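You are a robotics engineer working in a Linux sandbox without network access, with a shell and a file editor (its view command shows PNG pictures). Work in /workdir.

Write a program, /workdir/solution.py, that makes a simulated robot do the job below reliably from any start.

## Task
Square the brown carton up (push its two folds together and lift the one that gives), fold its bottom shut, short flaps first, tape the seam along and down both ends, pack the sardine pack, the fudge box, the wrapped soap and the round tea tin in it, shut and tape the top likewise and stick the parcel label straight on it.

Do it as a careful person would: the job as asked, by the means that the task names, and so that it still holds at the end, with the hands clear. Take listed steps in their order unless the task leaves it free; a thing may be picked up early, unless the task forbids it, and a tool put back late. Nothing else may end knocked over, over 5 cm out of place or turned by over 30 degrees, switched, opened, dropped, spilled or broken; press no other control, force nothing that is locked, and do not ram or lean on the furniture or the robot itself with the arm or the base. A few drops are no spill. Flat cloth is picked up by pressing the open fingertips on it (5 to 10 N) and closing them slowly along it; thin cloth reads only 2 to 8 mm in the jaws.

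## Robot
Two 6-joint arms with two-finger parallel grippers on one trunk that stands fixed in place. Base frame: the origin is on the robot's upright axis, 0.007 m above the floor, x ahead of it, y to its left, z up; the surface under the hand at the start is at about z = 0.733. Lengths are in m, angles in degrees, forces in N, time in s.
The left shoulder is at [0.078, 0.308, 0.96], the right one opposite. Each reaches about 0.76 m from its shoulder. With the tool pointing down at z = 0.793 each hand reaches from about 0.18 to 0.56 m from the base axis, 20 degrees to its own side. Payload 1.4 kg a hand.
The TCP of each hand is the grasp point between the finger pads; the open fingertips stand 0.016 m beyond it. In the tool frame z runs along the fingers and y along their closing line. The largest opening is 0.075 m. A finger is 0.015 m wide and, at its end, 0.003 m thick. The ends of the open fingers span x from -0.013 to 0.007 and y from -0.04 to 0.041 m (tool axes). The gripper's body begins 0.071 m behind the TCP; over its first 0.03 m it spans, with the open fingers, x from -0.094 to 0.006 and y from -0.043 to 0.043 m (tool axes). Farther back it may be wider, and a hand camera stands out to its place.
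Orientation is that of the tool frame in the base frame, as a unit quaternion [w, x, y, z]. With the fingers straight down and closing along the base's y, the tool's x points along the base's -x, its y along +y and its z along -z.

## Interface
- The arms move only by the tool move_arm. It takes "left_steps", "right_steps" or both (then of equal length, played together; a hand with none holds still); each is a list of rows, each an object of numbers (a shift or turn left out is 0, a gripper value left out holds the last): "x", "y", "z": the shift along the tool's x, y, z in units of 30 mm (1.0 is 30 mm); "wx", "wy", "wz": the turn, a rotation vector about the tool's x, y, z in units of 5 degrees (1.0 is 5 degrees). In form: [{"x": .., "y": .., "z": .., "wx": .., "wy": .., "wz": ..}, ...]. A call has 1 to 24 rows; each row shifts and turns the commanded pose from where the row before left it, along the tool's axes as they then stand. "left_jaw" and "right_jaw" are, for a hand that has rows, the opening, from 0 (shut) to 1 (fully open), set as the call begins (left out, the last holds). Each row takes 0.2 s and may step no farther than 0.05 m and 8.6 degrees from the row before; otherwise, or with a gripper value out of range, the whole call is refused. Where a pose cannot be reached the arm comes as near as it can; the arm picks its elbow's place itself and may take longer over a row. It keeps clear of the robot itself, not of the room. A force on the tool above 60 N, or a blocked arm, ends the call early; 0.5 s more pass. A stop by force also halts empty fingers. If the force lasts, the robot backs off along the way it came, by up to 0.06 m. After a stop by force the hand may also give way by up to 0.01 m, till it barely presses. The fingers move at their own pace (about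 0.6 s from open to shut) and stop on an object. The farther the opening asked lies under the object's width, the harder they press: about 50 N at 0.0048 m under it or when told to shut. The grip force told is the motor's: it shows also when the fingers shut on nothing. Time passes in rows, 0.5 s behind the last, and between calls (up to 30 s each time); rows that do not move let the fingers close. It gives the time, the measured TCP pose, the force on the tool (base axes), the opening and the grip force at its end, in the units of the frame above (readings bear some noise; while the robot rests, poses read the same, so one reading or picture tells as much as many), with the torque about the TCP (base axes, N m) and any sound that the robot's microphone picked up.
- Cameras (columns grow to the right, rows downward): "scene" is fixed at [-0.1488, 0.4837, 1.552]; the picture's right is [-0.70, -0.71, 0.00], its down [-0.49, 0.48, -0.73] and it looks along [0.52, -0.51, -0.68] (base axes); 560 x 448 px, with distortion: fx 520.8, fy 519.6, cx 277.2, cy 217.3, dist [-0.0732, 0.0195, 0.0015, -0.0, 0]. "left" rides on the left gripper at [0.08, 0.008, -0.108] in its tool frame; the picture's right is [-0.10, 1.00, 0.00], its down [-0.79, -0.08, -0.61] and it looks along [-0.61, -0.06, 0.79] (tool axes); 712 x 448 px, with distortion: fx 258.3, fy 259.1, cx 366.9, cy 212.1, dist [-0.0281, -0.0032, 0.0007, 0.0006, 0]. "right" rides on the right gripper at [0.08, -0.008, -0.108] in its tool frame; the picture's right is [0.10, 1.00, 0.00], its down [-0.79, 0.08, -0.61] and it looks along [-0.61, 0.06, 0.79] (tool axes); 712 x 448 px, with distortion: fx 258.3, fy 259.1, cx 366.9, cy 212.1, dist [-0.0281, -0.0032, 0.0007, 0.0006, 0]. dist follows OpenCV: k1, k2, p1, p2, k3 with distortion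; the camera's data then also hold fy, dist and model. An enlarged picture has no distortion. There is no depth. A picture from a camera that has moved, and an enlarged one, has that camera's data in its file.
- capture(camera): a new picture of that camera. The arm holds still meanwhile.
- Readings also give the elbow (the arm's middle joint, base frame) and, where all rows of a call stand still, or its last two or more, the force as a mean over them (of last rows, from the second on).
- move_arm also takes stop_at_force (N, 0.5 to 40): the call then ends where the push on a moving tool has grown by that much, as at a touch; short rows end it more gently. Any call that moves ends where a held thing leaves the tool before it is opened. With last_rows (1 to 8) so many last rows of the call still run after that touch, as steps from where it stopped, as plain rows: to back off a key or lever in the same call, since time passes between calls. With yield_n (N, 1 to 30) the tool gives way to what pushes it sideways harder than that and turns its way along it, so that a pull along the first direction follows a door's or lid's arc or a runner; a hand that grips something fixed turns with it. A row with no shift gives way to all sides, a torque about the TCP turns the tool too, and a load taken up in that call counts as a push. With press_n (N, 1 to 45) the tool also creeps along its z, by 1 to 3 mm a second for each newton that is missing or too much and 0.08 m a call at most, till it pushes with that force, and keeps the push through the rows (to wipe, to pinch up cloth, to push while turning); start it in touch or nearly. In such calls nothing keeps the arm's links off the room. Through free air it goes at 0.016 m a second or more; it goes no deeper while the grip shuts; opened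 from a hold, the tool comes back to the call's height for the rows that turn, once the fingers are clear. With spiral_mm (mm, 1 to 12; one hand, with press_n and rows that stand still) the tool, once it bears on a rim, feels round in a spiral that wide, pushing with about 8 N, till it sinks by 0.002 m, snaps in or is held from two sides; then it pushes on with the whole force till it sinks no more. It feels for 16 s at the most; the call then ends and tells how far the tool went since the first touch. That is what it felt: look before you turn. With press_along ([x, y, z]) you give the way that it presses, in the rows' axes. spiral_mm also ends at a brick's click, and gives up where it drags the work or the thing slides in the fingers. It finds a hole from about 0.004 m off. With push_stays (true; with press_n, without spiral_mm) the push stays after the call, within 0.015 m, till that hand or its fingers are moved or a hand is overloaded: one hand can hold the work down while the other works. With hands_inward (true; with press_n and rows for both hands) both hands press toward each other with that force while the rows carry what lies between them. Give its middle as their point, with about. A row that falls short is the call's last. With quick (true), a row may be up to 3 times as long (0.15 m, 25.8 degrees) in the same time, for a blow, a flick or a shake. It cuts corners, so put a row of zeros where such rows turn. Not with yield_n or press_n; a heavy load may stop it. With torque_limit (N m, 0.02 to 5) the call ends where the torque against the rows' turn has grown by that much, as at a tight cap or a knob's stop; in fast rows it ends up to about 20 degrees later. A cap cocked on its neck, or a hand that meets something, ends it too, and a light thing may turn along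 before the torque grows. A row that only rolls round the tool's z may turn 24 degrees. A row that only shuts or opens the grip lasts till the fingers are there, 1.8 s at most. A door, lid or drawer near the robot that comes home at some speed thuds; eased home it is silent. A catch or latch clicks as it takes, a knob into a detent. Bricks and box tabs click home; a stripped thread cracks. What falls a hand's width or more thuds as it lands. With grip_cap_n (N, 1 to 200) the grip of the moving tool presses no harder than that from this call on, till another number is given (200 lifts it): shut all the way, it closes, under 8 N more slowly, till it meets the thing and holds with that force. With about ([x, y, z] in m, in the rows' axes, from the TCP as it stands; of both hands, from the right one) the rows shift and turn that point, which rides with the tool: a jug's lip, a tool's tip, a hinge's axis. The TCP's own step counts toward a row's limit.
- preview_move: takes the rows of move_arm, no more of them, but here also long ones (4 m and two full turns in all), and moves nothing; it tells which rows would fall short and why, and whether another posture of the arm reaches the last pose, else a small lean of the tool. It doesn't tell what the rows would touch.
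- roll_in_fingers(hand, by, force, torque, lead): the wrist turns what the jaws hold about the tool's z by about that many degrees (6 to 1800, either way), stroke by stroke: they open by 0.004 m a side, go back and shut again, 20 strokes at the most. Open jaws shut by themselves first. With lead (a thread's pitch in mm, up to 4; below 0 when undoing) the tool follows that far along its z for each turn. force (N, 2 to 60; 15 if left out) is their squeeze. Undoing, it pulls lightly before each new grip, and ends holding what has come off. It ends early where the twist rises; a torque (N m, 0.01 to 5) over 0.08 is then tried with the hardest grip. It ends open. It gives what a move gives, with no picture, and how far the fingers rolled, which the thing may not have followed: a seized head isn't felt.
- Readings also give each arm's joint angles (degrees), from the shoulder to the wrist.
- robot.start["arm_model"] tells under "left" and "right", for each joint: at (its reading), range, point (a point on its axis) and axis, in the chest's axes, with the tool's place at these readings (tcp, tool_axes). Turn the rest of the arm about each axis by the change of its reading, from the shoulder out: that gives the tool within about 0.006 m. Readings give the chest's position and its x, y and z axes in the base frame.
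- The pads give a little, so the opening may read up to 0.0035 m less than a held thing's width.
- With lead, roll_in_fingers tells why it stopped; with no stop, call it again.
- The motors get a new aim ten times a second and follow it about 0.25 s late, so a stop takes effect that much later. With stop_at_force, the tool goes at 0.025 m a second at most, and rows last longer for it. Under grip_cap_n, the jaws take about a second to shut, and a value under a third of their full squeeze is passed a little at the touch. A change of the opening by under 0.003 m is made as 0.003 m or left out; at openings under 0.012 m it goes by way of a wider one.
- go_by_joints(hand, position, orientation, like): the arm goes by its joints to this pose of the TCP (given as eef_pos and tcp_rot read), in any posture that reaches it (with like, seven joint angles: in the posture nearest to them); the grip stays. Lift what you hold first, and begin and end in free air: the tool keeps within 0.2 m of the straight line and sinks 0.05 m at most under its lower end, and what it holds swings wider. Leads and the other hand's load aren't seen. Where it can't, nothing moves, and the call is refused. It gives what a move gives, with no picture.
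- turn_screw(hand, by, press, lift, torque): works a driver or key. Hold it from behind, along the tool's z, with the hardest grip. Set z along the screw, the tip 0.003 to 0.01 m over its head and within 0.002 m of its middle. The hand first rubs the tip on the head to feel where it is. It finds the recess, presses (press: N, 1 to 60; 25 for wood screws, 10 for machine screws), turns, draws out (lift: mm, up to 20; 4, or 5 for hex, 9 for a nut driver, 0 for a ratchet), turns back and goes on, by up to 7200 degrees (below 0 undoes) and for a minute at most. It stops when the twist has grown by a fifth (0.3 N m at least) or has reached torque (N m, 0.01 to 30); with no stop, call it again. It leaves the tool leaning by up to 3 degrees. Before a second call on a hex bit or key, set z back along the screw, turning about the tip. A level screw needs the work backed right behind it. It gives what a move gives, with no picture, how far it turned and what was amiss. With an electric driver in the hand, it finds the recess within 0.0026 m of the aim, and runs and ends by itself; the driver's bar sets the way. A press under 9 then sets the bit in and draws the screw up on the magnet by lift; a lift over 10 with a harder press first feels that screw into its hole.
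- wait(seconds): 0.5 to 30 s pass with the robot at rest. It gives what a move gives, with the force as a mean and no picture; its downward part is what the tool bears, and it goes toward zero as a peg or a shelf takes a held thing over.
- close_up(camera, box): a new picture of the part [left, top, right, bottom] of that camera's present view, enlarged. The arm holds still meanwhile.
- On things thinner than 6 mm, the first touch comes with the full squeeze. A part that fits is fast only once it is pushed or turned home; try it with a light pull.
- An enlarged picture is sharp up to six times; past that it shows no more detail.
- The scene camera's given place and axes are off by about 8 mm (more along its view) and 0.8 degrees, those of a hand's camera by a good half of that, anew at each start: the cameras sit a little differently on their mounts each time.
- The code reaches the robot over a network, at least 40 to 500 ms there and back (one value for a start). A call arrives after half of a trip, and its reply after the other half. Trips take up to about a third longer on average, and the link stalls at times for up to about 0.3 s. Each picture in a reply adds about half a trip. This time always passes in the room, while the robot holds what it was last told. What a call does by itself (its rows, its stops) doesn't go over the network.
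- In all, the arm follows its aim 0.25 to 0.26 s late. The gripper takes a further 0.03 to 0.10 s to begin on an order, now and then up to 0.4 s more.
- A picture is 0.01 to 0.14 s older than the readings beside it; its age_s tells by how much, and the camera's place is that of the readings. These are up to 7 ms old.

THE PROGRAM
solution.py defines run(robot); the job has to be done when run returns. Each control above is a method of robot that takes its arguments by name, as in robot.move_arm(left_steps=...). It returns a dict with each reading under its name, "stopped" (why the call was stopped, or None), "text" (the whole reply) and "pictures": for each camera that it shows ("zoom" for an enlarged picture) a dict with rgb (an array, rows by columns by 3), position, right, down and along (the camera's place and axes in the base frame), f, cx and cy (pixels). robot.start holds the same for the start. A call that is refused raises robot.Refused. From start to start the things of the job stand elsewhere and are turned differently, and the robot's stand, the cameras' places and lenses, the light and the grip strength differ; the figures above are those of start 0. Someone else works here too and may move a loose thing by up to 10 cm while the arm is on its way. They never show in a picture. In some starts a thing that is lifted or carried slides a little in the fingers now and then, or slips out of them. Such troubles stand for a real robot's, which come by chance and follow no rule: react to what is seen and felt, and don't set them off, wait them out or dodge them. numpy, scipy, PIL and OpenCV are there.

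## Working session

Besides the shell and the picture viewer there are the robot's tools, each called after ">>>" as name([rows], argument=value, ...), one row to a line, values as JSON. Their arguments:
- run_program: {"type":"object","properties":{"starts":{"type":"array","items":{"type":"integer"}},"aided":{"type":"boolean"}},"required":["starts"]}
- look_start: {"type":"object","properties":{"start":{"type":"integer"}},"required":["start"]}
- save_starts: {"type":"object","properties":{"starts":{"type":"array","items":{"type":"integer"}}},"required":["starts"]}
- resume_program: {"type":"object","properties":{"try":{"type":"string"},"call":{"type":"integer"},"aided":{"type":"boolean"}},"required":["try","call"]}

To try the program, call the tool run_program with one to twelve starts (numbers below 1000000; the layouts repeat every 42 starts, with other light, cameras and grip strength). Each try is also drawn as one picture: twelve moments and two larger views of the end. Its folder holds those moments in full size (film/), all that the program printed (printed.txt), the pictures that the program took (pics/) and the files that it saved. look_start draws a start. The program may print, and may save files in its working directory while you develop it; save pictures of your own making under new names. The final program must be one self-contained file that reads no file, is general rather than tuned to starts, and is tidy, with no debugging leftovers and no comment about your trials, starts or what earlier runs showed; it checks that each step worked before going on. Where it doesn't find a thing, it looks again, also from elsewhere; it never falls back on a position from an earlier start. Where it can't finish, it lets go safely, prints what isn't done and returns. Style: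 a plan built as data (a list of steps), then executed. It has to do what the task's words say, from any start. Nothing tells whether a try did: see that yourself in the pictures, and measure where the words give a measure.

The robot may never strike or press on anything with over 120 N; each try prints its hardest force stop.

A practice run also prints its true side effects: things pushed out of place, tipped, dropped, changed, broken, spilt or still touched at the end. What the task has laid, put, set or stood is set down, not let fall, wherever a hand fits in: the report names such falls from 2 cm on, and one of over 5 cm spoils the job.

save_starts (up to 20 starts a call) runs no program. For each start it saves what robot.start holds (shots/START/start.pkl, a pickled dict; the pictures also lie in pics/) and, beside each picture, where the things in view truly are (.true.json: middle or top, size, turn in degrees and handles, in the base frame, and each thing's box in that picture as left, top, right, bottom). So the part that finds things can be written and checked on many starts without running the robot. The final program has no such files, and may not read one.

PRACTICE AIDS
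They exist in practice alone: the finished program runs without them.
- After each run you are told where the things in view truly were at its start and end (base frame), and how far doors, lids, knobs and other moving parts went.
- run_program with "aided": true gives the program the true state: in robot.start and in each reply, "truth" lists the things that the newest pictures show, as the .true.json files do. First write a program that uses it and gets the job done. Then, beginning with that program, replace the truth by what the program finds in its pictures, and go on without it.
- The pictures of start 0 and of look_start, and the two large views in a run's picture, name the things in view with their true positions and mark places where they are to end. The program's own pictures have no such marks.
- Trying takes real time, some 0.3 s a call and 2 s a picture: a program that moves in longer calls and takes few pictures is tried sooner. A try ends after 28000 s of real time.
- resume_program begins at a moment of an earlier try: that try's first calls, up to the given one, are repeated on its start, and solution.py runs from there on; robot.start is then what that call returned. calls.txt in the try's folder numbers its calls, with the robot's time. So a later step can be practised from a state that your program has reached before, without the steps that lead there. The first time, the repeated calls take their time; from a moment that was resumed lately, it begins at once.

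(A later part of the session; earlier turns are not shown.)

```bash
cd /workdir && cat p/sight.py p/models.py
```

```text
from arms import *

# ---------------------------------------------------------------- seeing

# Hue, its tolerance, and the least and the greatest saturation, in log colour ratios against the picture's grey.
COLOURS = {"card": (54, 27, 0.17, 0.68), "tape": (52, 22, 0.55, 1.5), "yellow": (81, 13, 0.65, 3.0),
           "orange": (61, 15, 0.55, 2.0), "blue": (-136, 22, 0.3, 2.0), "purple": (-57, 17, 0.3, 2.0),
           "pink": (-13, 24, 0.2, 0.9), "green": (138, 20, 0.25, 2.0)}


def prism(sides):
    """Face normals, the ends of the edges and the faces beside them, for a prism round the unit cylinder."""
    ring = rot(Z, np.arange(sides) * 360 / sides)
    tips = ring @ [1, math.tan(math.pi / sides), 0]
    edges = [((tips[i] - Z, tips[i] + Z), (i, (i + 1) % sides)) for i in range(sides)]
    edges += [((tips[i - 1] + s * Z, tips[i] + s * Z), (i, sides + (s < 0))) for i in range(sides) for s in (1, -1)]
    return np.vstack([ring @ X, Z, -Z]), np.array([e[0] for e in edges]), np.array([e[1] for e in edges])


PRISMS = {sides: prism(sides) for sides in (4, 24)}


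def cast(eye, rays, solids):
    """For each ray: how many of its lengths off it meets a solid, and that face's normal."""
    depth, normal = np.full(len(rays), 1e3), np.zeros((len(rays), 3))
    for solid in solids:
        faces = PRISMS[solid.sides][0] / solid.half @ solid.pose[:3, :3].T
        slope = rays @ faces.T + 1e-9
        t = (1 - faces @ (eye - solid.pose[:3, 3])) / slope
        entry = np.where(slope < 0, t, -1)
        first = entry.max(1)
        hit = (first > 0) & (first < np.where(slope > 0, t, 1e3).min(1)) & (first < depth)
        depth[hit], normal[hit] = first[hit], unit(faces)[entry[hit].argmax(1)]
    return depth, normal


class View:
    """A picture without distortion, its camera's pose, and the nudges by which that pose may be off."""

    def __init__(self, picture, eye, doubt, lumps=(), grey=None):
        self.eye, self.doubt, self.shares = eye, doubt, {}
        self.focal = np.array([picture["f"], picture.get("fy", picture["f"])])
        self.middle = np.array([picture["cx"], picture["cy"]])
        self.rgb = np.ascontiguousarray(picture["rgb"])
        self.clear = np.pad(np.ones(np.array(self.rgb.shape[:2]) - 6, np.float32), 3)
        if picture.get("dist") is not None:
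            lens = np.vstack([np.c_[np.diag(self.focal), self.middle], Z])
            self.rgb, self.clear = (cv2.undistort(a, lens, np.array(picture["dist"], float)) for a in (self.rgb, self.clear))
        logs = np.log(cv2.GaussianBlur(self.rgb.astype(np.float32), (0, 0), 0.8) + 6)
        self.tones = logs @ np.float32([[1, 0, 1 / 3], [-1, 1, 1 / 3], [0, -1, 1 / 3]])
        self.grey = self.find_grey() if grey is None else grey
        self.tones -= np.float32([*self.grey, np.median(self.tones[::4, ::4, 2])])
        self.slopes = [cv2.Sobel(self.tones, -1, *way, scale=1 / 8) for way in ((1, 0), (0, 1))]
        ring = (rot(Z, np.arange(0, 360, 30)) @ X)
        for centres, radii in lumps:
            ahead = apply(inv(eye), centres)[:, 2] > radii + 0.005
            if ahead.any():
                across = axes(centres[ahead] - eye[:3, 3], eye[:3, 0] + 0.01 * eye[:3, 1])
                rim = centres[ahead, None] + radii[ahead, None, None] * (ring @ np.swapaxes(across, 1, 2))
                cv2.fillConvexPoly(self.clear, cv2.convexHull(self.project(rim.reshape(-1, 3)).astype(np.int32)), 0)

    def find_grey(self):
        tones = self.tones[::4, ::4].reshape(-1, 3)
        tints, grey = tones[tones[:, 2] > 3.2, :2], np.array([0.03, 0.08])
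        for width in (0.12, 0.1, 0.08, 0.07, 0.06, 0.06):
            weight = np.exp(-((tints - grey) ** 2).sum(1) / (2 * width ** 2)) + 1e-12
            grey = weight @ tints / weight.sum()
        return grey

    def share(self, colour):
        """How well each pixel goes with a colour, from 0 to 1."""
        if colour not in self.shares:
            a, b, light = cv2.split(self.tones)
            depth = np.hypot(a, b) + 1e-3
            if colour == "white":
                share = np.clip((light - 0.15) / 0.25, 0, 1) * np.exp(-(depth / 0.2) ** 4)
            elif colour == "dark":
                share = np.clip((-0.25 - light) / 0.3, 0, 1) * np.exp(-(depth / 0.4) ** 4)
            else:
                hue, width, least, most = COLOURS[colour]
                off = wrap(np.degrees(np.arctan2(b, a)) - hue) / width
                share = np.exp(-off ** 4 - 0.7 * (least / depth) ** 4 - 0.7 * (depth / most) ** 8)
            self.shares[colour] = share.astype(np.float32)
        return self.shares[colour]

    def project(self, points, eye=None):
        local = apply(inv(self.eye if eye is None else eye), points)
        return local[..., :2] / np.maximum(local[..., 2:], 0.01) * self.focal + self.middle

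    def rays(self, pixels, eye=None):
        flat = (pixels - self.middle) / self.focal
        return np.c_[flat, np.ones(len(flat))] @ (self.eye if eye is None else eye)[:3, :3].T


def sample(image, pixels):
    """The image's values at a table of pixel places; 0 outside it."""
    return cv2.remap(image, np.clip(pixels, -9, 9999).astype(np.float32), None, cv2.INTER_LINEAR)


def outline(view, eye, solids, blockers, spacing):
    """Points on the solids' edges in sight: place, solid, outward way in the picture, and whether the rest lies behind."""
    found = []
    for n, solid in enumerate(solids):
        normals, ends, beside = PRISMS[solid.sides]
        facing = (normals @ (apply(inv(solid.pose), eye[:3, 3]) / solid.half) > 1)[beside].sum(1)
        sharp = (facing == 2) & (min(solid.half) > 0.004) & ((solid.sides == 4) | (beside[:, 1] >= solid.sides))
        pick = np.flatnonzero((facing == 1) | sharp)
        a, b = np.swapaxes(apply(solid.pose, ends[pick] * solid.half), 0, 1)
        counts = np.maximum(np.linalg.norm(b - a, axis=1) / spacing + 0.3, solid.sides > 4).astype(int)
        if solid.colour and counts.any():
            edge = np.repeat(np.arange(len(pick)), counts)
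            along = np.concatenate([(np.arange(c) + 0.5) / max(c, 1) for c in counts])[:, None]
            found.append(np.c_[a[edge] + along * (b - a)[edge], unit(b - a)[edge], np.full(len(edge), n), sharp[pick][edge]])
    found = np.concatenate(found + [np.zeros((0, 8))])
    points, owner, inner = found[:, :3], found[:, 6].astype(int), found[:, 7] > 0
    pixels = view.project(points, eye)
    way = unit(view.project(points + 1e-3 * found[:, 3:6], eye) - pixels)[:, ::-1] * [1, -1]
    middles = np.array([s.pose[:3, 3] for s in solids])[owner]
    way *= np.sign((way * (pixels - view.project(0.99 * points + 0.01 * middles, eye))).sum(1))[:, None]
    rays = points - eye[:3, 3]
    seen = (apply(inv(eye), points)[:, 2] > 0.05) & (cast(eye[:3, 3], unit(rays), solids + blockers)[0] > np.linalg.norm(rays, axis=1) - 0.0015)
    if len(points):
        seen &= sample(view.clear, pixels[:, None] + np.array([[-4], [0], [4]]) * way[:, None]).min(1) > 0.9
    points, owner, inner, pixels, way = (a[seen] for a in (points, owner, inner, pixels, way))
    step = way * np.maximum(1.5, view.focal[0] * 0.003 / np.linalg.norm(points - eye[:3, 3], axis=1))[:, None]
    beyond = view.rays(pixels + step, eye)
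    depth, normal = cast(eye[:3, 3], beyond, [s for s in solids if s.colour])
    alike = (normal * cast(eye[:3, 3], view.rays(pixels - step, eye), solids)[1]).sum(1) > 0.93
    flush = alike & (np.abs(((eye[:3, 3] + depth[:, None] * beyond - points) * normal).sum(1)) < 0.002)
    return points[~flush], owner[~flush], way[~flush], (inner | (depth < 10))[~flush]


def edges_near(view, pixels, way, inner, colours, span):
    """The four likeliest edges across each point: how many pixels off they lie, and how likely they are."""
    steps = np.arange(-span - 4, span + 5)
    line = pixels[:, None] + steps[:, None] * way[:, None]
    side = (way[:, ::-1] * [1, -1])[:, None]
    gx, gy = (sum(sample(g, line + k * side) for k in (-2.5, 0, 2.5)) / 3 for g in view.slopes)
    across = np.linalg.norm(gx * way[:, None, :1] + gy * way[:, None, 1:], axis=2)
    along = np.linalg.norm(gx * side[..., :1] + gy * side[..., 1:], axis=2)
    share = np.zeros_like(across)
    for colour in set(colours):
        share[colours == colour] = sample(view.share(colour), line[colours == colour])
    inside, outside = np.maximum(share[:, :-8], share[:, 2:-6]), np.minimum(share[:, 8:], share[:, 6:-2])
    before, at, after = across[:, 3:-5], across[:, 4:-4], across[:, 5:-3]
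    crisp = np.maximum(at - 1.5 * along[:, 4:-4] - 0.004, 0)
    weight = crisp / (crisp + 0.012) * ((at > before) & (at >= after)) * sample(view.clear, line[:, 4:-4])
    weight *= np.where(inner[:, None], 0.7 * np.maximum(inside, outside) * (0.5 + 0.5 * np.minimum(inside, outside)),
                       (0.1 + 0.9 * inside) * (1 - 0.6 * outside))
    place = steps[4:-4] + np.clip(0.5 * (after - before) / np.maximum(2 * at - before - after, 1e-6), -0.5, 0.5)
    best = np.argsort(-weight * (1 - 0.3 * np.abs(steps[4:-4]) / span), axis=1)[:, :4]
    return np.take_along_axis(place, best, 1), np.take_along_axis(weight, best, 1)


Fit = namedtuple("Fit", "values spread match count eyes grasp proof")


def fit(views, build, guess, spread, blockers=(), spacing=0.012, spans=(30, 12, 6, 4)):
    """Set the values of a model, build(values) -> solids, so that its edges lie on those in the views.

    Gives the values, their spread, the share of the edge points that were found, their number,
    the cameras' poses as corrected, for each camera how firmly its picture fixes that pose,
    and for each solid by how much its edges that were found outweigh those that were not."""
    guess, spread, size = np.array(guess, float), np.array(spread, float), len(guess)
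    z, chance = np.zeros(size + 6 * len(views)), np.random.default_rng(0)
    own = [slice(size + 6 * k, size + 6 * k + 6) for k in range(len(views))]
    for span in spans:
        values = guess + spread * z[:size]
        solids = build(values)
        shapes = np.array([[s.pose[:3] * [*s.half, 1] for s in model]
                           for model in [solids] + [build(values + 0.01 * step) for step in np.diag(spread)]])
        back = np.linalg.inv(shapes[0, :, :, :3])
        rows = []
        for view, part in zip(views, own):
            eye = view.eye @ nudge(view.doubt @ z[part])
            points, owner, way, inner = outline(view, eye, solids, list(blockers), spacing)
            if len(points):
                pixels, J = view.project(points, eye), np.zeros((len(points), len(z)))
                local = np.c_[np.einsum("nij,nj->ni", back[owner], points - shapes[0, owner, :, 3]), np.ones(len(points))]
                J[:, :size] = 100 * ((view.project(np.einsum("pnij,nj->pni", shapes[1:, owner], local), eye) - pixels) * way).sum(2).T
                J[:, part] = np.transpose([100 * ((view.project(points, eye @ nudge(0.01 * v)) - pixels) * way).sum(1) for v in view.doubt.T])
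                colours = np.array([s.colour or "" for s in solids])[owner]
                grain = np.hypot(0.7, 0.001 * view.focal[0] / apply(inv(eye), points)[:, 2])
                rows.append((J, *edges_near(view, pixels, way, inner, colours, int(span * max(1, np.median(grain)))), grain, inner, owner))
        if not rows:
            return Fit(guess, spread, 0.0, 0, [view.eye for view in views], [np.zeros((6, 6))] * len(views), np.zeros(len(solids)))
        J, place, weight, grain, inner, owner = (np.concatenate(column) for column in zip(*rows))
        J, place = J / grain[:, None], place / grain[:, None]
        tries = 1 if span < 10 else 16
        steps = chance.normal(size=(tries, len(z))) * np.minimum(1, 0.3 * span / (np.abs(J).max(0) + 1e-9))
        steps[:2] = 0
        widest = span * np.resize([0.4, 0.15], tries)[:, None]
        for level in np.linspace(1, 0, 4 + span // 3):
            width = 1.2 * np.maximum(widest / 1.2, 1) ** level
            miss = place - (steps @ J.T)[..., None]
            belief = weight * np.exp(-0.5 * (miss / width[..., None]) ** 2)
            total = belief.sum(2) + 1e-9
            trust = 0.25 * total / (total + 0.15) / width ** 2
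            H = (J.T * trust[:, None]) @ J + np.eye(len(z))
            pull = (trust * (belief * miss).sum(2) / total) @ J - z - steps
            steps = steps + np.linalg.solve(H, pull[..., None])[..., 0]
        hit = (weight * np.exp(-0.5 * ((place - (steps @ J.T)[..., None]) / 2) ** 2)).max(2)
        best = np.argmax(hit.sum(1) - ((z + steps) ** 2).sum(1))
        z = z + steps[best]
    grasp = [np.linalg.inv(v.doubt).T @ (H[best, p, p] - np.eye(6)) @ np.linalg.inv(v.doubt) for v, p in zip(views, own)]
    return Fit(guess + spread * z[:size], spread * np.sqrt(np.diag(np.linalg.inv(H[best]))[:size]),
               hit[best].sum() / (1 - 0.6 * inner).sum(), len(J), [v.eye @ nudge(v.doubt @ z[p]) for v, p in zip(views, own)], grasp,
               np.bincount(owner, hit[best] - 0.35 * (1 - 0.6 * inner), len(solids)))


def likely_places(views, solids, area, yaws, count):
    """The shifts and turns on the table that best cover the solids' colours; area is (x0, x1, y0, y1)."""
    cell, chance = 0.01, np.random.default_rng(0)
    solids = [solid for solid in solids if solid.colour]
    sizes = np.array([np.prod(np.sort(solid.half)[1:]) ** 0.5 for solid in solids])
    probes = []
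    for solid in (solids[n] for n in chance.choice(len(solids), 60, p=sizes / sizes.sum())):
        probes.append((apply(solid.pose, chance.uniform(-0.85, 0.85, 3) * solid.half), solid.colour, 1.0))
        ray = probes[-1][0] + np.outer(np.arange(0, 0.6, 0.004), rot(Z, chance.uniform(0, 360)) @ X)
        probes.append((ray[np.argmax(np.min([distance(ray, s) for s in solids], 0) > 0.025)], solid.colour, -0.7))
    rim = int(np.abs([p[:2] for p, _, _ in probes]).max() * 1.42 / cell) + 2
    xs, ys = (np.arange(low - rim * cell, high + rim * cell, cell) for low, high in (area[:2], area[2:]))
    layers, scores = {}, np.zeros((len(yaws), len(xs) - 2 * rim, len(ys) - 2 * rim), np.float32)
    for point, colour, weight in probes:
        key = colour, round(point[2] / 0.02) * 0.02
        if key not in layers:
            cells = np.stack(np.broadcast_arrays(xs[:, None], ys, key[1]), -1)
            seen = [(sample(v.clear, pixels), sample(v.share(colour), pixels)) for v in views for pixels in [v.project(cells)]]
            layers[key] = sum(clear * share for clear, share in seen) / (0.5 + sum(clear for clear, _ in seen))
        for score, (i, j) in zip(scores, np.round((rot(Z, yaws) @ point)[:, :2] / cell).astype(int) + rim):
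            score += weight * layers[key][i:i + score.shape[0], j:j + score.shape[1]]
    places = []
    for _ in range(count):
        k, i, j = np.unravel_index(scores.argmax(), scores.shape)
        places.append(pose([xs[i + rim], ys[j + rim], 0], rot(Z, yaws[k])))
        scores[np.abs(wrap(yaws - yaws[k])) < 25, max(0, i - 4):i + 5, max(0, j - 4):j + 5] = -99
    return places


def coverage(views, eyes, solids, blockers):
    """How well the solids' faces in sight show their colours, from 0 to 1."""
    total, count = 0.0, 1.0
    for solid in solids:
        points = apply(solid.pose, grid(*[(-0.6, 0, 0.6) if h > 0.004 else [0] for h in solid.half]) * solid.half)
        others = [s for s in solids if s is not solid] + list(blockers)
        for view, eye in zip(views, eyes) if solid.colour else ():
            pixels, rays = view.project(points, eye)[None], points - eye[:3, 3]
            seen = sample(view.clear, pixels)[0] * (cast(eye[:3, 3], rays, others)[0] >= cast(eye[:3, 3], rays, [solid])[0])
            total, count = total + seen @ sample(view.share(solid.colour), pixels)[0], count + seen.sum()
    return total / count
from sight import *

# ---------------------------------------------------------------- the things' shapes

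# A thing's form is the list of values that its shape takes besides its pose.
Thing = namedtuple("Thing", "pose form", defaults=((),))

# The carton's frame rides on its front wall: origin in the middle of the squared carton, x along the seam,
# z towards its top. Its form is the corner's angle and those of its eight flaps, inward from straight.
LENGTH, WIDTH, HEIGHT, FLAP, CARD = 0.244, 0.174, 0.101, 0.085, 0.004
WALLS = ("left", "back", "right", "front")
SHORT, LONG = WALLS[::2], WALLS[1::2]
ENDS = {"top": 1, "bottom": -1}
HINGES = ["corner"] + [(wall, end) for end in ENDS for wall in WALLS]

# Colour, usual half sizes and number of sides.
GOODS = {"sardine pack": ("yellow", (0.052, 0.028, 0.0135), 4), "fudge box": ("purple", (0.05, 0.024, 0.018), 4),
         "wrapped soap": ("pink", (0.0385, 0.0245, 0.014), 4), "tea tin": ("green", (0.0255, 0.0255, 0.0195), 24)}

# The tape gun's frame: origin in the roller, x away from the handle, y towards the roll.
ROLL, HANDLE, GUN_MIDDLE, ROLLER = np.array([-0.1073, 0.0578, 0.002]), np.array([-0.23, 0.031, 0]), np.array([-0.115, 0.045, 0]), 0.013

# The label's frame: x from its free end towards the feeder's back.
LABEL, FEEDER_HEIGHT = (0.057, 0.038, 0.0003), 0.0745


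def carton_plates(carton):
    """Walls and flaps, each with x along the crease, y outward and z away from the middle or the crease."""
    B, form = carton
    turns = rot(Z, np.array([-form[0], 0, 180 - form[0], 180]))
    along, across = (LENGTH - CARD) * X / 2, (WIDTH - CARD) * turns[2, :, 0] / 2
    walls = B @ pose(np.array([along, across, -along, -across]) + across - (WIDTH - CARD) * Y / 2, turns) @ pose(CARD / 2 * Y)
    halves, rims = np.tile([WIDTH - CARD, LENGTH - CARD], 2) / 2, np.tile([HEIGHT / 2 - 0.0035, HEIGHT / 2], 2)
    plates = {wall: Solid(W, (half, CARD / 2, rim), "card") for wall, W, half, rim in zip(WALLS, walls, halves, rims)}
    for (end, s), angles in zip(ENDS.items(), np.reshape(form[1:], (2, 4))):
        poses = walls @ np.diag([s, 1, s, 1]) @ pose(rims[:, None] * Z, rot(X, angles)) @ pose(FLAP / 2 * Z)
        plates.update({(wall, end): Solid(F, (half - 0.002, CARD / 2, FLAP / 2), "card") for wall, F, half in zip(WALLS, poses, halves)})
    return plates


def angle(carton, hinge):
    return carton.form[HINGES.index(hinge)]


def bent(carton, angles):
    """The carton with other angles at some hinges."""
    return carton._replace(form=np.array([angles.get(hinge, now) for hinge, now in zip(HINGES, carton.form)], float))


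def shape(name, thing):
    """The solids that make up a thing."""
    if name == "carton":
        return list(carton_plates(thing).values())
    if name in GOODS:
        colour, half, sides = GOODS[name]
        return [Solid(thing.pose @ pose((thing.form[0] - 1) * half[2] * Z), np.multiply(half, thing.form[0]), colour, sides)]
    return moved(thing.pose, {
        "tape gun": [Solid(pose(ROLL), (0.053, 0.053, 0.024), "orange", 24), Solid(pose(ROLL), (0.0355, 0.0355, 0.026), "blue", 24),
                     Solid(pose(HANDLE), (0.0635, 0.011, 0.014), "blue"), Solid(pose([-0.022, 0.008, 0]), (0.035, 0.018, 0.027))],
        "feeder": [Solid(pose(), LABEL, "white"), Solid(pose([0.0305, 0, -0.038]), (0.053, 0.059, 0.0365), "dark")],
        "label": [Solid(pose(), LABEL, "white")],
        "leaflet": [Solid(turn(Y, 29.5) @ pose(0.152 * Z), (0.001, 0.212, 0.152), "white"),
                    Solid(turn(Y, 29.5) @ pose([0.045, 0, 0.14]), (0.04, 0.19, 0.13))]}[name])


def stances(name, table):
    """The ways in which a thing may lie on the table, at the base frame's axis."""
    if name == "carton":
        return [Thing(pose((table + (WIDTH + CARD) / 2) * Z, rot(X, 90)), np.array([2.0] + [0] * 8))]
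    if name in GOODS:
        half = GOODS[name][1]
        return [Thing(pose((table + half[k]) * Z, R), np.ones(1)) for k, R in ((2, np.eye(3)), (1, rot(X, 90)), (0, rot(Y, 90)))]
    return [Thing(pose((table + {"tape gun": 0.029, "feeder": FEEDER_HEIGHT, "leaflet": -0.007}[name]) * Z))]


Sighting = namedtuple("Sighting", "thing score spread fit")


def refit(name, views, thing, blockers=(), shift=0.015, twist=6.0, lift=0.001, tilt=0.2, form=None, **options):
    """Fit a thing to the views, starting from where it is thought to be."""
    def placed(v):
        return Thing(pose(thing.pose[:3, 3] + v[:3], expm(np.radians(v[3:6])) @ thing.pose[:3, :3]), v[6:])

    form = np.full(len(thing.form), 0.05) if form is None else form
    spacing = {"carton": 0.012, "leaflet": 0.025}.get(name, 0.006)
    result = fit(views, lambda v: shape(name, placed(v)), np.r_[np.zeros(6), thing.form],
                 np.r_[shift, shift, lift, tilt, tilt, twist, form], blockers, spacing, **options)
    found = placed(result.values)
    score = result.match * min(1, result.count / 30) * min(1, coverage(views, result.eyes, shape(name, found), blockers) / 0.7)
    return Sighting(found, score, result.spread, result)


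def search(name, views, ways, area, blockers=(), **options):
    """The best sighting of a thing anywhere in the area."""
    yaws = np.arange(0, 180, 15) if name in GOODS else np.arange(-50, 51, 10) if name == "feeder" else np.arange(0, 360, 10)
    found = []
    for rank, way in enumerate(ways):
        for place in likely_places(views, shape(name, way), area, yaws, 2 if rank else 4):
            seen = refit(name, views, way._replace(pose=place @ way.pose), blockers, **{"twist": 10, **options})
            found.append((seen.score - 0.08 * (rank > 0), seen))
    return max(found, key=lambda f: f[0])[1]


def search_leaflet(views, table, behind, blockers):
    """The best sighting of the leaflet's stand, which faces the robot from behind the given point."""
    way = stances("leaflet", table)[0].pose
    places = [pose([behind[0] + x, behind[1] + y, 0], rot(Z, yaw)) for x, y, yaw in grid((0.15, 0.23, 0.31, 0.39), (-0.1, 0, 0.1), (-16, 0, 16))]
    return max((refit("leaflet", views, Thing(place @ way), blockers, 0.05, 12, 0.004, spans=(45, 20, 10, 5)) for place in places),
               key=lambda seen: seen.score)
```

```bash
cd /workdir && cat p/survey.py p/handler.py p/former.py p/trace_dev.py p/harness.py solution.py L.sh
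```

```text
from planner import *

# ---------------------------------------------------------------- finding the things

BENCH = (0.12, 0.92, -0.95, 0.6)
SEEN = 0.3


class Surveyor(Planner):
    """Finds the things, and uses the flat carton to true up the arms and the cameras."""

    def __init__(self, robot):
        super().__init__(robot)
        self.home, self.free = {}, None

    def blockers(self, *but):
        return TRUNK[:1] + self.solids(*but)

    def look(self, cameras=CAMERAS, around=None):
        return [self.view(self.shoot(camera, around)) for camera in cameras]

    def calibration_poses(self, side, middle, count):
        """Postures that see the flat carton and between them tell most about the arm's trim."""
        poses = viewpoints(side, middle, (0.3, 0.38, 0.46), (40, 52, 64, 78))
        Q, margin = self.arms[side].inverse(poses)
        Q = Q[(margin > 10) & (np.abs(Q[:, 4]) < 1.2) & (poses[:, 2, 3] > self.table + 0.16) & (poses[:, 0, 3] > 0.15)]
        Q = Q[self.cramp(side, Q, Stage(None, OPEN, self.solids(), other=self.joints(OTHER[side])), 0.05) == 0]
        Q = Q[::len(Q) // 150 + 1]
        effects = np.array([trim_effect(Shot(side, None, {side: q}, None), self.trim) / np.repeat([0.002, 0.006], 3)[:, None] for q in Q])
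        known, chosen = np.diag(TRIM_SPREAD ** -2), []
        for _ in range(count if len(Q) else 0):
            options = known + np.swapaxes(effects, 1, 2) @ effects
            n = np.argmax(np.linalg.slogdet(options)[1])
            known, effects[n] = options[n], 0
            chosen.append(Q[n])
        return chosen

    def solve_trim(self, shots):
        """Set the trim, the flat carton's pose and the table's height so that the shots agree. Gives the share that do."""
        carton, first_table = self.things["carton"], self.table
        for spans in ((45, 20, 12, 6, 4), (12, 6, 4)):
            solids, measures = shape("carton", carton), []
            for shot in shots:
                view = self.view(shot)
                view.doubt = np.linalg.cholesky(view.doubt @ view.doubt.T + np.diag(np.repeat([0.008, 0.02], 3) ** 2))
                result = fit([view], lambda _: solids, [0], [1], self.blockers("carton"), spans=spans)
                peek("fit", "carton", [view], result.eyes, solids, result.match) if len(spans) == 3 else None  #D
                if result.match > 0.55 and result.count > 50:
                    firmness = result.grasp[0] + np.linalg.inv(view.doubt @ view.doubt.T)
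                    measures.append((shot, inv(carton.pose) @ result.eyes[0], np.linalg.inv(firmness) + np.diag(np.repeat([0.001, 0.003], 3) ** 2)))
            if len(measures) < len(shots) / 2:
                return 0.0
            scales = [np.linalg.inv(np.linalg.cholesky(doubt)) for _, _, doubt in measures]

            def placed(v):
                return pose(carton.pose[:3, 3] + v[-4:-1], rot(Z, v[-1]) @ carton.pose[:3, :3])

            def misses(v):
                rows = np.array([S @ offset(trimmed_eye(shot, v), placed(v) @ eye) for S, (shot, eye, _) in zip(scales, measures)])
                return np.r_[v[:-4] / TRIM_SPREAD, (rows / (1 + (rows ** 2).sum(1, keepdims=True) / 12) ** 0.35).ravel()]

            solution = least_squares(misses, np.r_[self.trim, np.zeros(4)], x_scale=np.r_[TRIM_SPREAD, 0.01, 0.01, 0.01, 1], ftol=1e-3)
            self.set_trim(solution.x[:-4], np.linalg.inv(solution.jac[:, :-4].T @ solution.jac[:, :-4]))
            self.table += solution.x[-2]
            self.things["carton"] = carton = carton._replace(pose=placed(solution.x))
        self.things["leaflet"] = Thing(pose((self.table - first_table) * Z) @ self.things["leaflet"].pose)
        log("trim", mm(self.trim), "table", mm(self.table), "chi", (solution.fun[len(TRIM_SPREAD):].reshape(-1, 6) ** 2).sum(1).round(), len(shots))  #D
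        return ((solution.fun[len(TRIM_SPREAD):].reshape(-1, 6) ** 2).sum(1) < 12).sum() / len(shots)

    def overview(self, attempt):
        """Raise both hands, look over the bench, and give the three shots."""
        target = np.array([0.45, (-0.2, -0.35, -0.05)[attempt % 3], self.table])
        for side in SIDES:
            self.lookout(side, target, 0.55, 0.25 - 0.1 * (attempt % 2))
        shots = [self.shoot(camera) for camera in CAMERAS]
        for shot in shots:
            self.greys[shot.camera].append(View(shot.picture, pose(), None).grey)
        return shots

    def calibrate(self, attempt):
        self.set_trim(0 * TRIM_SPREAD, np.diag(TRIM_SPREAD ** 2))
        self.restart()
        self.things = {}
        shots = self.overview(attempt)
        views = [self.view(shot) for shot in shots]
        seen = search("carton", views, stances("carton", self.table), BENCH, self.blockers(), lift=0.008)
        peek("seen", self, "carton", views, seen)  #D
        level, B = stances("carton", self.table)[0], seen.thing.pose
        carton = level._replace(pose=pose(B[:3, 3], rot(Z, heading(B[:3, 0])) @ level.pose[:3, :3]))
        around = corners(shape("carton", carton))
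        stand = search_leaflet(views, around[:, 2].min(), around.mean(0), self.blockers())
        peek("seen", self, "leaflet", views, stand)  #D
        if min(seen.score, stand.score) < SEEN:
            raise Failed("the flat carton or its leaflet is not in sight")
        self.table, self.things = around[:, 2].min(), {"carton": carton, "leaflet": stand.thing}
        shots.append(self.shoot("scene", around))
        for side in SIDES:
            rest = self.arms[side].forward(self.aim[side])
            left = self.calibration_poses(side, around.mean(0), 8)
            while left:
                q = left.pop(int(np.argmin(np.linalg.norm(left - self.aim[side], axis=1))))
                self.go(side, self.arms[side].forward(q))
                shots.append(self.shoot(side))
                self.greys[side].append(View(shots[-1].picture, pose(), None).grey)
            self.go(side, rest)
        shots += [self.shoot("scene", around), self.shoot("left")]
        if self.solve_trim(shots) < 0.75:
            raise Failed("the pictures of the flat carton disagree")
        self.aim = {side: self.aim[side] + self.arms[side].offsets for side in SIDES}
        self.survey([self.view(shot) for shot in shots])

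    def survey(self, views):
        """Find all the things, and take the part of the table that they span as the room to work in."""
        self.things["leaflet"] = refit("leaflet", views, self.things["leaflet"], self.blockers("leaflet")).thing
        for name in ("feeder", "tape gun", *GOODS):
            seen = search(name, views[:3] + views[4::3], stances(name, self.table), BENCH, self.blockers(name))
            seen = refit(name, views, seen.thing, self.blockers(name), spans=(12, 6, 4))
            peek("seen", self, name, views, seen)  #D
            self.things[name] = seen.thing if seen.score > SEEN else self.hunt(name)
        self.home = dict(self.things)
        feet = corners([solid for solid in self.solids() if solid.colour])
        self.free = cv2.convexHull(feet[feet[:, 2] < self.table + 0.02, :2].astype(np.float32))[:, 0].astype(float)

    def hunt(self, name):
        """Look for a thing all over the bench, from one place after another."""
        for y in (0.1, -0.6, -0.25, 0.35):
            side = SIDES[y < 0]
            self.lookout(side, np.array([0.42, y, self.table]), 0.4, -1)
            views = self.look((side, "scene"))
            seen = search(name, views, stances(name, self.table), BENCH, self.blockers(name))
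            peek("seen", self, name, views, seen)  #D
            if seen.score > SEEN:
                return seen.thing
        raise Failed(f"the {name} is nowhere in sight")
from survey import *

# ---------------------------------------------------------------- keeping track of the things, picking and placing

FAIR, DOABLE = 3.0, 9.0


def ground(T, table):
    """The level frame on the table under a pose, with x along its heading."""
    return pose([*T[:2, 3], table], rot(Z, heading(T[:3, 0])))


def resting(carton, table):
    """The carton, let down or raised till it touches the table."""
    return carton._replace(pose=pose((table - corners(shape("carton", carton))[:, 2].min()) * Z) @ carton.pose)


def shifts_about(point, steps):
    """Poses for rows of (x, y, turn about the upright through the point)."""
    return pose(point + np.c_[steps[:, :2], 0 * steps[:, 0]], rot(Z, steps[:, 2])) @ pose(-point)


def cheapest_of(first_costs, plan, most=120):
    """Make plans in the order of their first costs for as long as that may pay. Gives the least sum of costs and its plan."""
    best = np.inf, None
    for n in np.argsort(first_costs)[:most]:
        if first_costs[n] + 0.5 < best[0]:
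            cost, made = plan(n)
            best = cheapest([best, (first_costs[n] + cost, made)])
    return best


class Handler(Surveyor):
    """Looks at a thing again before each use, and moves things from place to place."""

    @property
    def carton(self):
        return self.things["carton"]

    def fit_carton(self, views, guess, play):
        """Fit the carton, and try other angles for each flap that doesn't show where it should."""
        options = dict(blockers=self.blockers("carton"), lift=0.002, tilt=1.0)
        seen = refit("carton", views, guess, form=play, **options)
        for n, hinge in enumerate(HINGES[1:], 1):
            if play[n] > 5 and seen.fit.proof[3 + n] < 0 and seen.score > SEEN:
                others = [refit("carton", views, bent(seen.thing, {hinge: a}), shift=0.003, twist=1, form=np.where(np.arange(9) == n, 15, 2),
                                spans=(20, 8, 4), **options) for a in range(0, 121, 24)]
                seen = max([seen] + others, key=lambda s: s.fit.proof.sum() + 3 * (s is seen))
        return seen

    def watch(self, *guesses, free=SIDES):
        """Look at the carton, and take the best fit from these guesses of its state. The free hands may move to see more."""
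        guesses = guesses or [self.carton]
        middle = guesses[0].pose[:3, 3]
        play = np.array([8 if hinge == "corner" or ENDS[hinge[1]] * guesses[0].pose[2, 2] > -0.5 else 2 for hinge in HINGES])
        for attempt in range(3):
            for side in free if attempt else ():
                self.lookout(side, middle, 0.3 + 0.12 * attempt, 0.3 - 0.1 * attempt)
            views = self.look(around=None if attempt else middle + 1.2 * (corners(shape("carton", guesses[0])) - middle))
            found = [self.fit_carton(views, guess, play) for guess in guesses]
            for guess in guesses if max(seen.score for seen in found) < 0.55 else ():
                way = guess._replace(pose=inv(ground(guess.pose, 0)) @ guess.pose)
                yaws = heading(guess.pose[:3, 0]) + np.arange(-80, 81, 10)
                for place in likely_places(views, shape("carton", way), np.repeat(middle[:2], 2) + [-0.2, 0.2, -0.2, 0.2], yaws, 3):
                    found.append(self.fit_carton(views, way._replace(pose=place @ way.pose), play))
            seen = max(found, key=lambda s: s.score)
            peek("seen", self, "carton", views, seen)  #D
            if seen.score > 0.5 - 0.05 * attempt:
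                self.things["carton"] = seen.thing
                return seen.thing
        raise Failed("the carton is not as it should be")

    def step_back(self, *sides):
        for side in sides or SIDES:
            self.lookout(side, self.carton.pose[:3, 3])

    def crowding(self, places, solids, room, overhang, *but):
        """What it costs to move solids by each of these poses: for nearness to other things and to the rim of the free table."""
        balls = balls_round(solids, pose())
        centres = carry(places, balls)
        near = np.min([(distance(centres, solid) - balls[:, 3]).min(-1) for solid in self.solids(*but) + TRUNK], 0)
        outward = unit(np.roll(self.free, -1, 0) - self.free)[:, ::-1] * [1, -1]
        beyond = (centres[..., :2] @ outward.T - (outward * self.free).sum(1)).max((-1, -2))
        return 6 * np.maximum(0, 1 - near / room) ** 2 + 20 * (near < 0) + (np.maximum(0, beyond) / overhang) ** 2

    def come_to(self, choices, opening=0.0):
        """Take each hand through free air to the first pose of its choice, and settle it there."""
        for choice in choices:
            self.go(choice.side, choice.poses[0], opening)
        self.creep({choice.side: choice.poses[0] for choice in choices}, tries=2)
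from handler import *

# ---------------------------------------------------------------- forming the carton

# The ways in which the four edges of the shut fingers run from their tip.
FINGER_EDGES = grid((0, -1), (-0.29, 0.29), [-1])


def slant(turns, outward):
    """By how many degrees the shut fingers' foremost edge leans outward from upright."""
    edges = turns @ FINGER_EDGES.T
    return np.degrees(np.arctan2(outward @ edges, Z @ edges)).min(-1)


def tip_on(point, turns, *normals):
    """Tool poses whose shut fingertips touch, at the point, the faces with these normals."""
    return tip_at(point + sum((np.abs(n @ turns) @ [0.008, 0.003, 0])[..., None] * n for n in normals), turns)


class Former(Handler):
    """Squares the carton, turns it over and folds its flaps."""

    def fold_pushes(self, carton, angles):
        """For both hands: the ways of their tips at the two folds, from above the table through these corner angles.

        The tips' edge lies level and bears on the crease itself, where a push opens the carton most easily."""
        G, choices, others = ground(carton.pose, self.table), [], [None] * (len(angles) + 2)
        skew, tilt, roll, along = grid(range(-75, 76, 10), range(15, 56, 5), (90, -90), (0, -0.018, 0.018, -0.033, 0.033)).T
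        for side in SIDES:
            out = SIGN[side] * G[:3, 0]
            turns = rot(Z, heading(-out) + skew) @ rot(Y, 180 - tilt) @ rot(Z, roll)
            creases = [[-0.12 - 0.17 * math.cos(a), 0, 0.004 + 0.17 * math.sin(a)] if side == "right" else [0.12, 0, 0.0035] for a in np.radians(angles)]
            poses = [tip_on(apply(G, crease + along[:, None] * Y - 0.0015 * Z), turns, out) for crease in creases]
            poses = [pose(0.012 * out + 0.045 * Z) @ poses[0], pose(0.009 * out) @ poses[0]] + poses
            stages = [Stage(P, 0, self.solids("carton"), moved(pose(-0.012 * out), shape("carton", bent(carton, {"corner": a}))), other=q)
                      for P, a, q in zip(poses, [2, 2, *angles], others)]
            Q = self.arms[side].inverse(poses[2])[0]
            stages.append(Stage(pose(0.02 * Z) @ self.arms[side].forward(Q + self.give(side, Q, -30 * out)), 0, ()))
            prefer = (along / 0.04) ** 2 + (skew / 60) ** 2 + ((tilt - 38) / (22 if side == "right" else 14)) ** 2 + np.maximum(0, 1 - slant(turns, out) / 8) ** 2
            choices.append(self.choose(side, stages, prefer))
            self.whys = getattr(self, "whys", [])[-1:] + [(self.why, np.array([skew, tilt, roll, along * 1000])[:, choices[-1].index])]  #D
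            others = self.arms[side].inverse(choices[-1].poses)[0]
        return choices

    def flat_place(self, carton):
        """The nearest pose of the flat carton in which both folds can be pushed well, and what that costs."""
        solids = shape("carton", carton)
        steps = grid(np.arange(-0.15, 0.1, 0.03), np.arange(-0.08, 0.09, 0.02), np.arange(-40, 41, 8))
        places = shifts_about(corners(solids).mean(0), steps)
        inner = [solid._replace(half=np.maximum(np.array(solid.half) - 0.01, 0.001)) for solid in solids]
        cost = self.crowding(places, inner, 0.02, 0.05, "carton") + 1.5 + 8 * np.hypot(*steps[:, :2].T) + np.abs(steps[:, 2]) / 50
        cost[np.abs(steps).sum(1).argmin()] = 0
        return cheapest_of(cost, lambda n: (sum(c.cost for c in self.fold_pushes(carton._replace(pose=places[n] @ carton.pose), (2, 40, 90))), places[n]))

    def slide_flat(self, carton, place):
        """Slide the flat carton under the fingertips of both hands."""
        G, choices, others = ground(carton.pose, self.table), [], [None] * 7
        for side, spots in (("left", (0.09, 0.04)), ("right", (-0.24, -0.17))):
            turns, points = np.tile(ANY_TURN, (2, 1, 1)), np.repeat(spots, len(ANY_TURN))[:, None] * X + 0.01 * Z
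            poses = [tip_on(apply(F, points), turns, Z) for F in blend(G, place @ G, np.linspace(0, 1, 5))]
            poses = [pose(0.04 * Z) @ poses[0], *poses, pose(0.04 * Z) @ poses[-1]]
            choices.append(self.choose(side, [Stage(P, 0, self.solids("carton"), other=q) for P, q in zip(poses, others)], 2 + 2 * turns[:, 2, 2]))
            log("   slide", self.why)  #D
            others = self.arms[side].inverse(choices[-1].poses)[0]
        self.come_to(choices)
        press = {side: -6 * Z for side in SIDES}
        self.move({c.side: c.poses[1] for c in choices}, push=press)
        self.creep({c.side: c.poses[2:-1] for c in choices}, 0.006, loose={side: Z for side in SIDES}, push=press)
        self.move({c.side: c.poses[-1] for c in choices})

    def lay_handy(self, attempt):
        """Slide the flat carton till both its folds can be pushed."""
        for _ in range(3):
            carton = self.watch()
            cost, place = self.flat_place(carton)
            log("   flat place", cost, mm((place @ carton.pose - carton.pose)[:2, 3]), heading(place[:3, 0]))  #D
            if np.allclose(place, np.eye(4)):
                return
            self.slide_flat(carton, place)
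            self.things["carton"] = carton._replace(pose=place @ carton.pose)
            self.step_back()

    def square(self, attempt):
        """Push the flat carton's folds together, and lift the right one till the walls stand square."""
        carton = self.watch()
        steps = ((2, 34, 20), (12, 30, 18), (25, 18, 10), (40, 11, 6), (60, 9, 4), (75, 8, 3), (90, 8, 3))
        left, right = self.fold_pushes(carton, [a for a, _, _ in steps])
        log("   folds", self.whys)  #D
        self.come_to([left, right])
        self.creep({"left": left.poses[1], "right": right.poses[1]}, speed=0.08, tries=2)
        for n, (corner, force, counter) in enumerate(steps, 2):
            way = unit(apply(left.poses[n], TIP) - apply(right.poses[n], TIP))
            push = {"left": -counter * unit(way * [1, 1, 0]) - (3 + 0.5 * counter) * Z, "right": force * way + 2 * Z}
            self.move({"left": left.poses[n], "right": right.poses[n]}, 0.07, 8 * (n == 2), push=push)
            self.shoot("scene", corners(shape("carton", carton)))  #D
            peek("truth", (corner, [(mm(apply(inv(ground(carton.pose, self.table)), self.point(k))), self.effort(k).round()) for k in SIDES]))  #D
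"""development-only tracing (lines that use it end in #D and are stripped by build.py)"""
import numpy as np
np.set_printoptions(precision=3, suppress=True, linewidth=200)
hooks={}
def _f(a):
    if isinstance(a,(float,np.floating)): return '%.3g'%a
    if isinstance(a,np.ndarray): return '['+' '.join('%.3g'%round(float(v),3) for v in a.ravel())+']'
    if isinstance(a,(list,tuple)): return '('+' '.join(_f(v) for v in a)+')'
    if isinstance(a,dict): return ' '.join(f'{k}:{_f(v)}' for k,v in a.items())
    return str(a)
def log(*a):
    s=' '.join(_f(v) for v in a)
    if 'log' in hooks: hooks['log'](s)
    else: print(s)
def mm(v): return (np.asarray(v,float)*1000).round()
def peek(what,*a,**k):
    if what in hooks: return hooks[what](*a,**k)
"""development harness: logging, truth comparison, overlays, checkpoints for resume"""
import os,glob,pickle,time,json,traceback
import trace_dev
from models import *
from PIL import Image
TRUE={'tape gun':'blue tape gun','tea tin':'round tea tin','feeder':'parcel label','label':'parcel label','leaflet':'carton leaflet'}
class H: n=0; T={}; job=None; t0=time.time(); c0=time.process_time(); k=0; pics=True; shots=[]
def write(s):
    with open('log.txt','a') as f: print(H.n,s,file=f)
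def note(r):
    for t in r.get('truth',[]): H.T[t['name'].replace('brown carton ','')]=dict(t,n=H.n)
def on_call(rig,name,r):
    H.n+=1; note(r)
    ex=[l[:150] for l in r['text'].split('\n') if l and not l.startswith(('time','stops so far','stopped in','left_','right_','chest','taken','heard')) and 'joints allow' not in l and 'times; it has' not in l]
    if (ex and name!='close_up') or r['stopped']: log('  call',name,r['stopped'],ex)
    for k,p in r.get('pictures',{}).items():
        with open(f'shot{H.n:03d}.pkl','wb') as f: pickle.dump(dict(pic=p,last={a:b for a,b in (r if 'left_eef_pos' in r else rig.reply).items() if a!='pictures'},T=H.T,trim=rig.trim),f)
def true_carton(T=None):
    T=T or H.T; ws=[(T[w+' wall']['n'],T[w+' wall']['now'] if w!='back' else 180-T[w+' wall']['now']) for w in ('left','right','back') if w+' wall' in T]
    if not ws: return None
    form=np.array([max(ws)[1]]+[T.get(f'{w} {e} flap',{'now':0})['now'] for w,e in HINGES[1:]]); A=[];B=[];n=[]
    for k,s in carton_plates(Thing(pose(),form)).items():
        name='brown carton' if k=='front' else k+' wall' if isinstance(k,str) else f'{k[0]} {k[1]} flap'
        if name in T: A.append(s.pose[:3,3]);B.append(T[name]['centre']);n.append(T[name]['n'])
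    m=np.array(n)>=sorted(n)[-3]; A=np.array(A)[m];B=np.array(B)[m]
    R=Rotation.align_vectors(B-B.mean(0),A-A.mean(0))[0].as_matrix()
    return Thing(pose(B.mean(0)-R@A.mean(0),R),form)
def true_thing(name):
    if name=='carton': return true_carton()
    t=H.T.get(TRUE.get(name,name))
    if t is None or name=='leaflet': return None
    T=pose(t['centre'],rot(Z,t['yaw']+90*(name in('feeder','label'))))
    return Thing(T@pose([.1405,-.0495,0]) if name=='tape gun' else T,[t['size'][0]/2/GOODS[name][1][0]] if name in GOODS else [])
def say_carton(c): B=c.pose; return (mm(B[:3,3]-[0,0,H.job.table]),'yaw',round(heading(B[:3,0])),'roll',round(math.degrees(math.atan2(B[2,1],B[2,2]))),'pitch',round(math.degrees(math.asin(B[2,0]))),'c',round(c.form[0]),'top',np.round(c.form[1:5]),'bot',np.round(c.form[5:]))
def truth(tag='',name='carton'):
    t=true_thing(name)
    if t is None: return log('   ',tag) if tag else None
    log('   ',tag,'TRUE',*(say_carton(t) if name=='carton' else (name,mm(t.pose[:3,3]-[0,0,H.job.table]),round(heading(t.pose[:3,0])),'tilt',H.T[TRUE.get(name,name)].get('tilt'))))
def draw(view,eye,solids):
    img=view.rgb.copy(); img[view.clear<0.5]=img[view.clear<0.5]*[1,1,0.8]+[0,0,35]
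    P,o,w,inner=outline(view,eye,solids,TRUNK[:1],0.008)
    for (u,v),i in zip(view.project(P,eye),inner): cv2.circle(img,(int(u*16),int(v*16)),12,(255,255,0) if i else (0,255,0),-1,cv2.LINE_AA,4)
    return img,len(P)
def on_fit(name,views,eyes,solids,score):
    if not H.pics: return
    I=[draw(v,e,solids) for v,e in zip(views,eyes)]
    if len(I)>3: I=sorted(I,key=lambda i:-i[1])[:3]
    h=max(i[0].shape[0] for i in I); img=np.hstack([np.pad(i[0],((0,h-i[0].shape[0]),(0,0),(0,0))) for i in I]); H.k+=1
    cv2.putText(img,f'{H.n} {name} {score:.2f}',(5,25),0,0.8,(255,255,255),2); Image.fromarray(img).save(f'o{H.n:03d}_{H.k:03d}_{name.replace(" ","")}.jpg',quality=90)
def on_seen(job,name,views,seen):
    on_fit(name,views,seen.fit.eyes,shape(name,seen.thing),seen.score); t=true_thing(name); s=seen.thing; e=()
    if t is not None:
        dy=wrap(heading(s.pose[:3,0])-heading(t.pose[:3,0]),180 if name in GOODS else 360)*(name!='tea tin')
        e=('ERR',mm(s.pose[:3,3]-t.pose[:3,3]),round(dy,1),np.round(np.array(s.form)-t.form,2 if name in GOODS else 0))
    log('  seen',name,'%.2f/%.2f'%(seen.score,seen.fit.match),seen.fit.count,*(say_carton(s) if name=='carton' else (mm(s.pose[:3,3]-[0,0,job.table]),round(heading(s.pose[:3,0])))),*e)
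def key(r): return '%s_%.1f_%s'%('k',r['time'],'_'.join('%.0f'%a for a in r['left_joint angles'][:2]+r['right_joint angles'][:2]))
def checkpoint(job,index,label=''):
    d={k:v for k,v in job.__dict__.items() if k!='robot'}; d['reply']={k:v for k,v in job.reply.items() if k!='pictures'}
    os.makedirs('/workdir/ck',exist_ok=True)
    with open(f'/workdir/ck/{key(job.reply)}.pkl','wb') as f: pickle.dump((d,index,H.n,H.T),f)
    with open(f'ck{index:02d}.pkl','wb') as f: pickle.dump((d,index,H.n,H.T),f)
    log('STEP',index,label,'| sim',round(job.reply['time']),'wall',round(time.time()-H.t0),'cpu',round(time.process_time()-H.c0))
def restore(job):
    H.job=job; trace_dev.hooks.update(log=write,call=on_call,fit=on_fit,seen=on_seen,truth=truth,checkpoint=checkpoint); r=job.robot.start; index=0
    if r['time']>0:
        d,index,H.n,H.T=pickle.load(open(f'/workdir/ck/{key(r)}.pkl','rb')); job.__dict__.update(d)
    note(r); log('begin',time.strftime('%X')); return index
import os; os.environ['OPENBLAS_NUM_THREADS']='1'
import sys; sys.path.insert(0,'/workdir/p')
from former import *
import harness
def run(robot):
    j=Former(robot); i=harness.restore(j)
    try:
        if i<1: j.calibrate(0); harness.checkpoint(j,1)
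        j.lay_handy(0); harness.checkpoint(j,2); j.square(0); harness.checkpoint(j,3)
    except Failed as e: log('FAILED',e)
#!/bin/bash
# L.sh [run number] : logs of all starts of a run (default last). env: G=grep pattern, W=width, T=tail lines
N=${1:-$(ls /workdir/runs | sort -V | tail -1 | cut -d_ -f1)}
for R in $(ls -d /workdir/runs/${N}* | sort -V); do echo "== $(basename $R)"; grep -E "${G:-.}" $R/log.txt 2>/dev/null | tail -${T:-400} | cut -c1-${W:-230}; tail -${P:-4} $R/printed.txt 2>/dev/null| cut -c1-250; done
```

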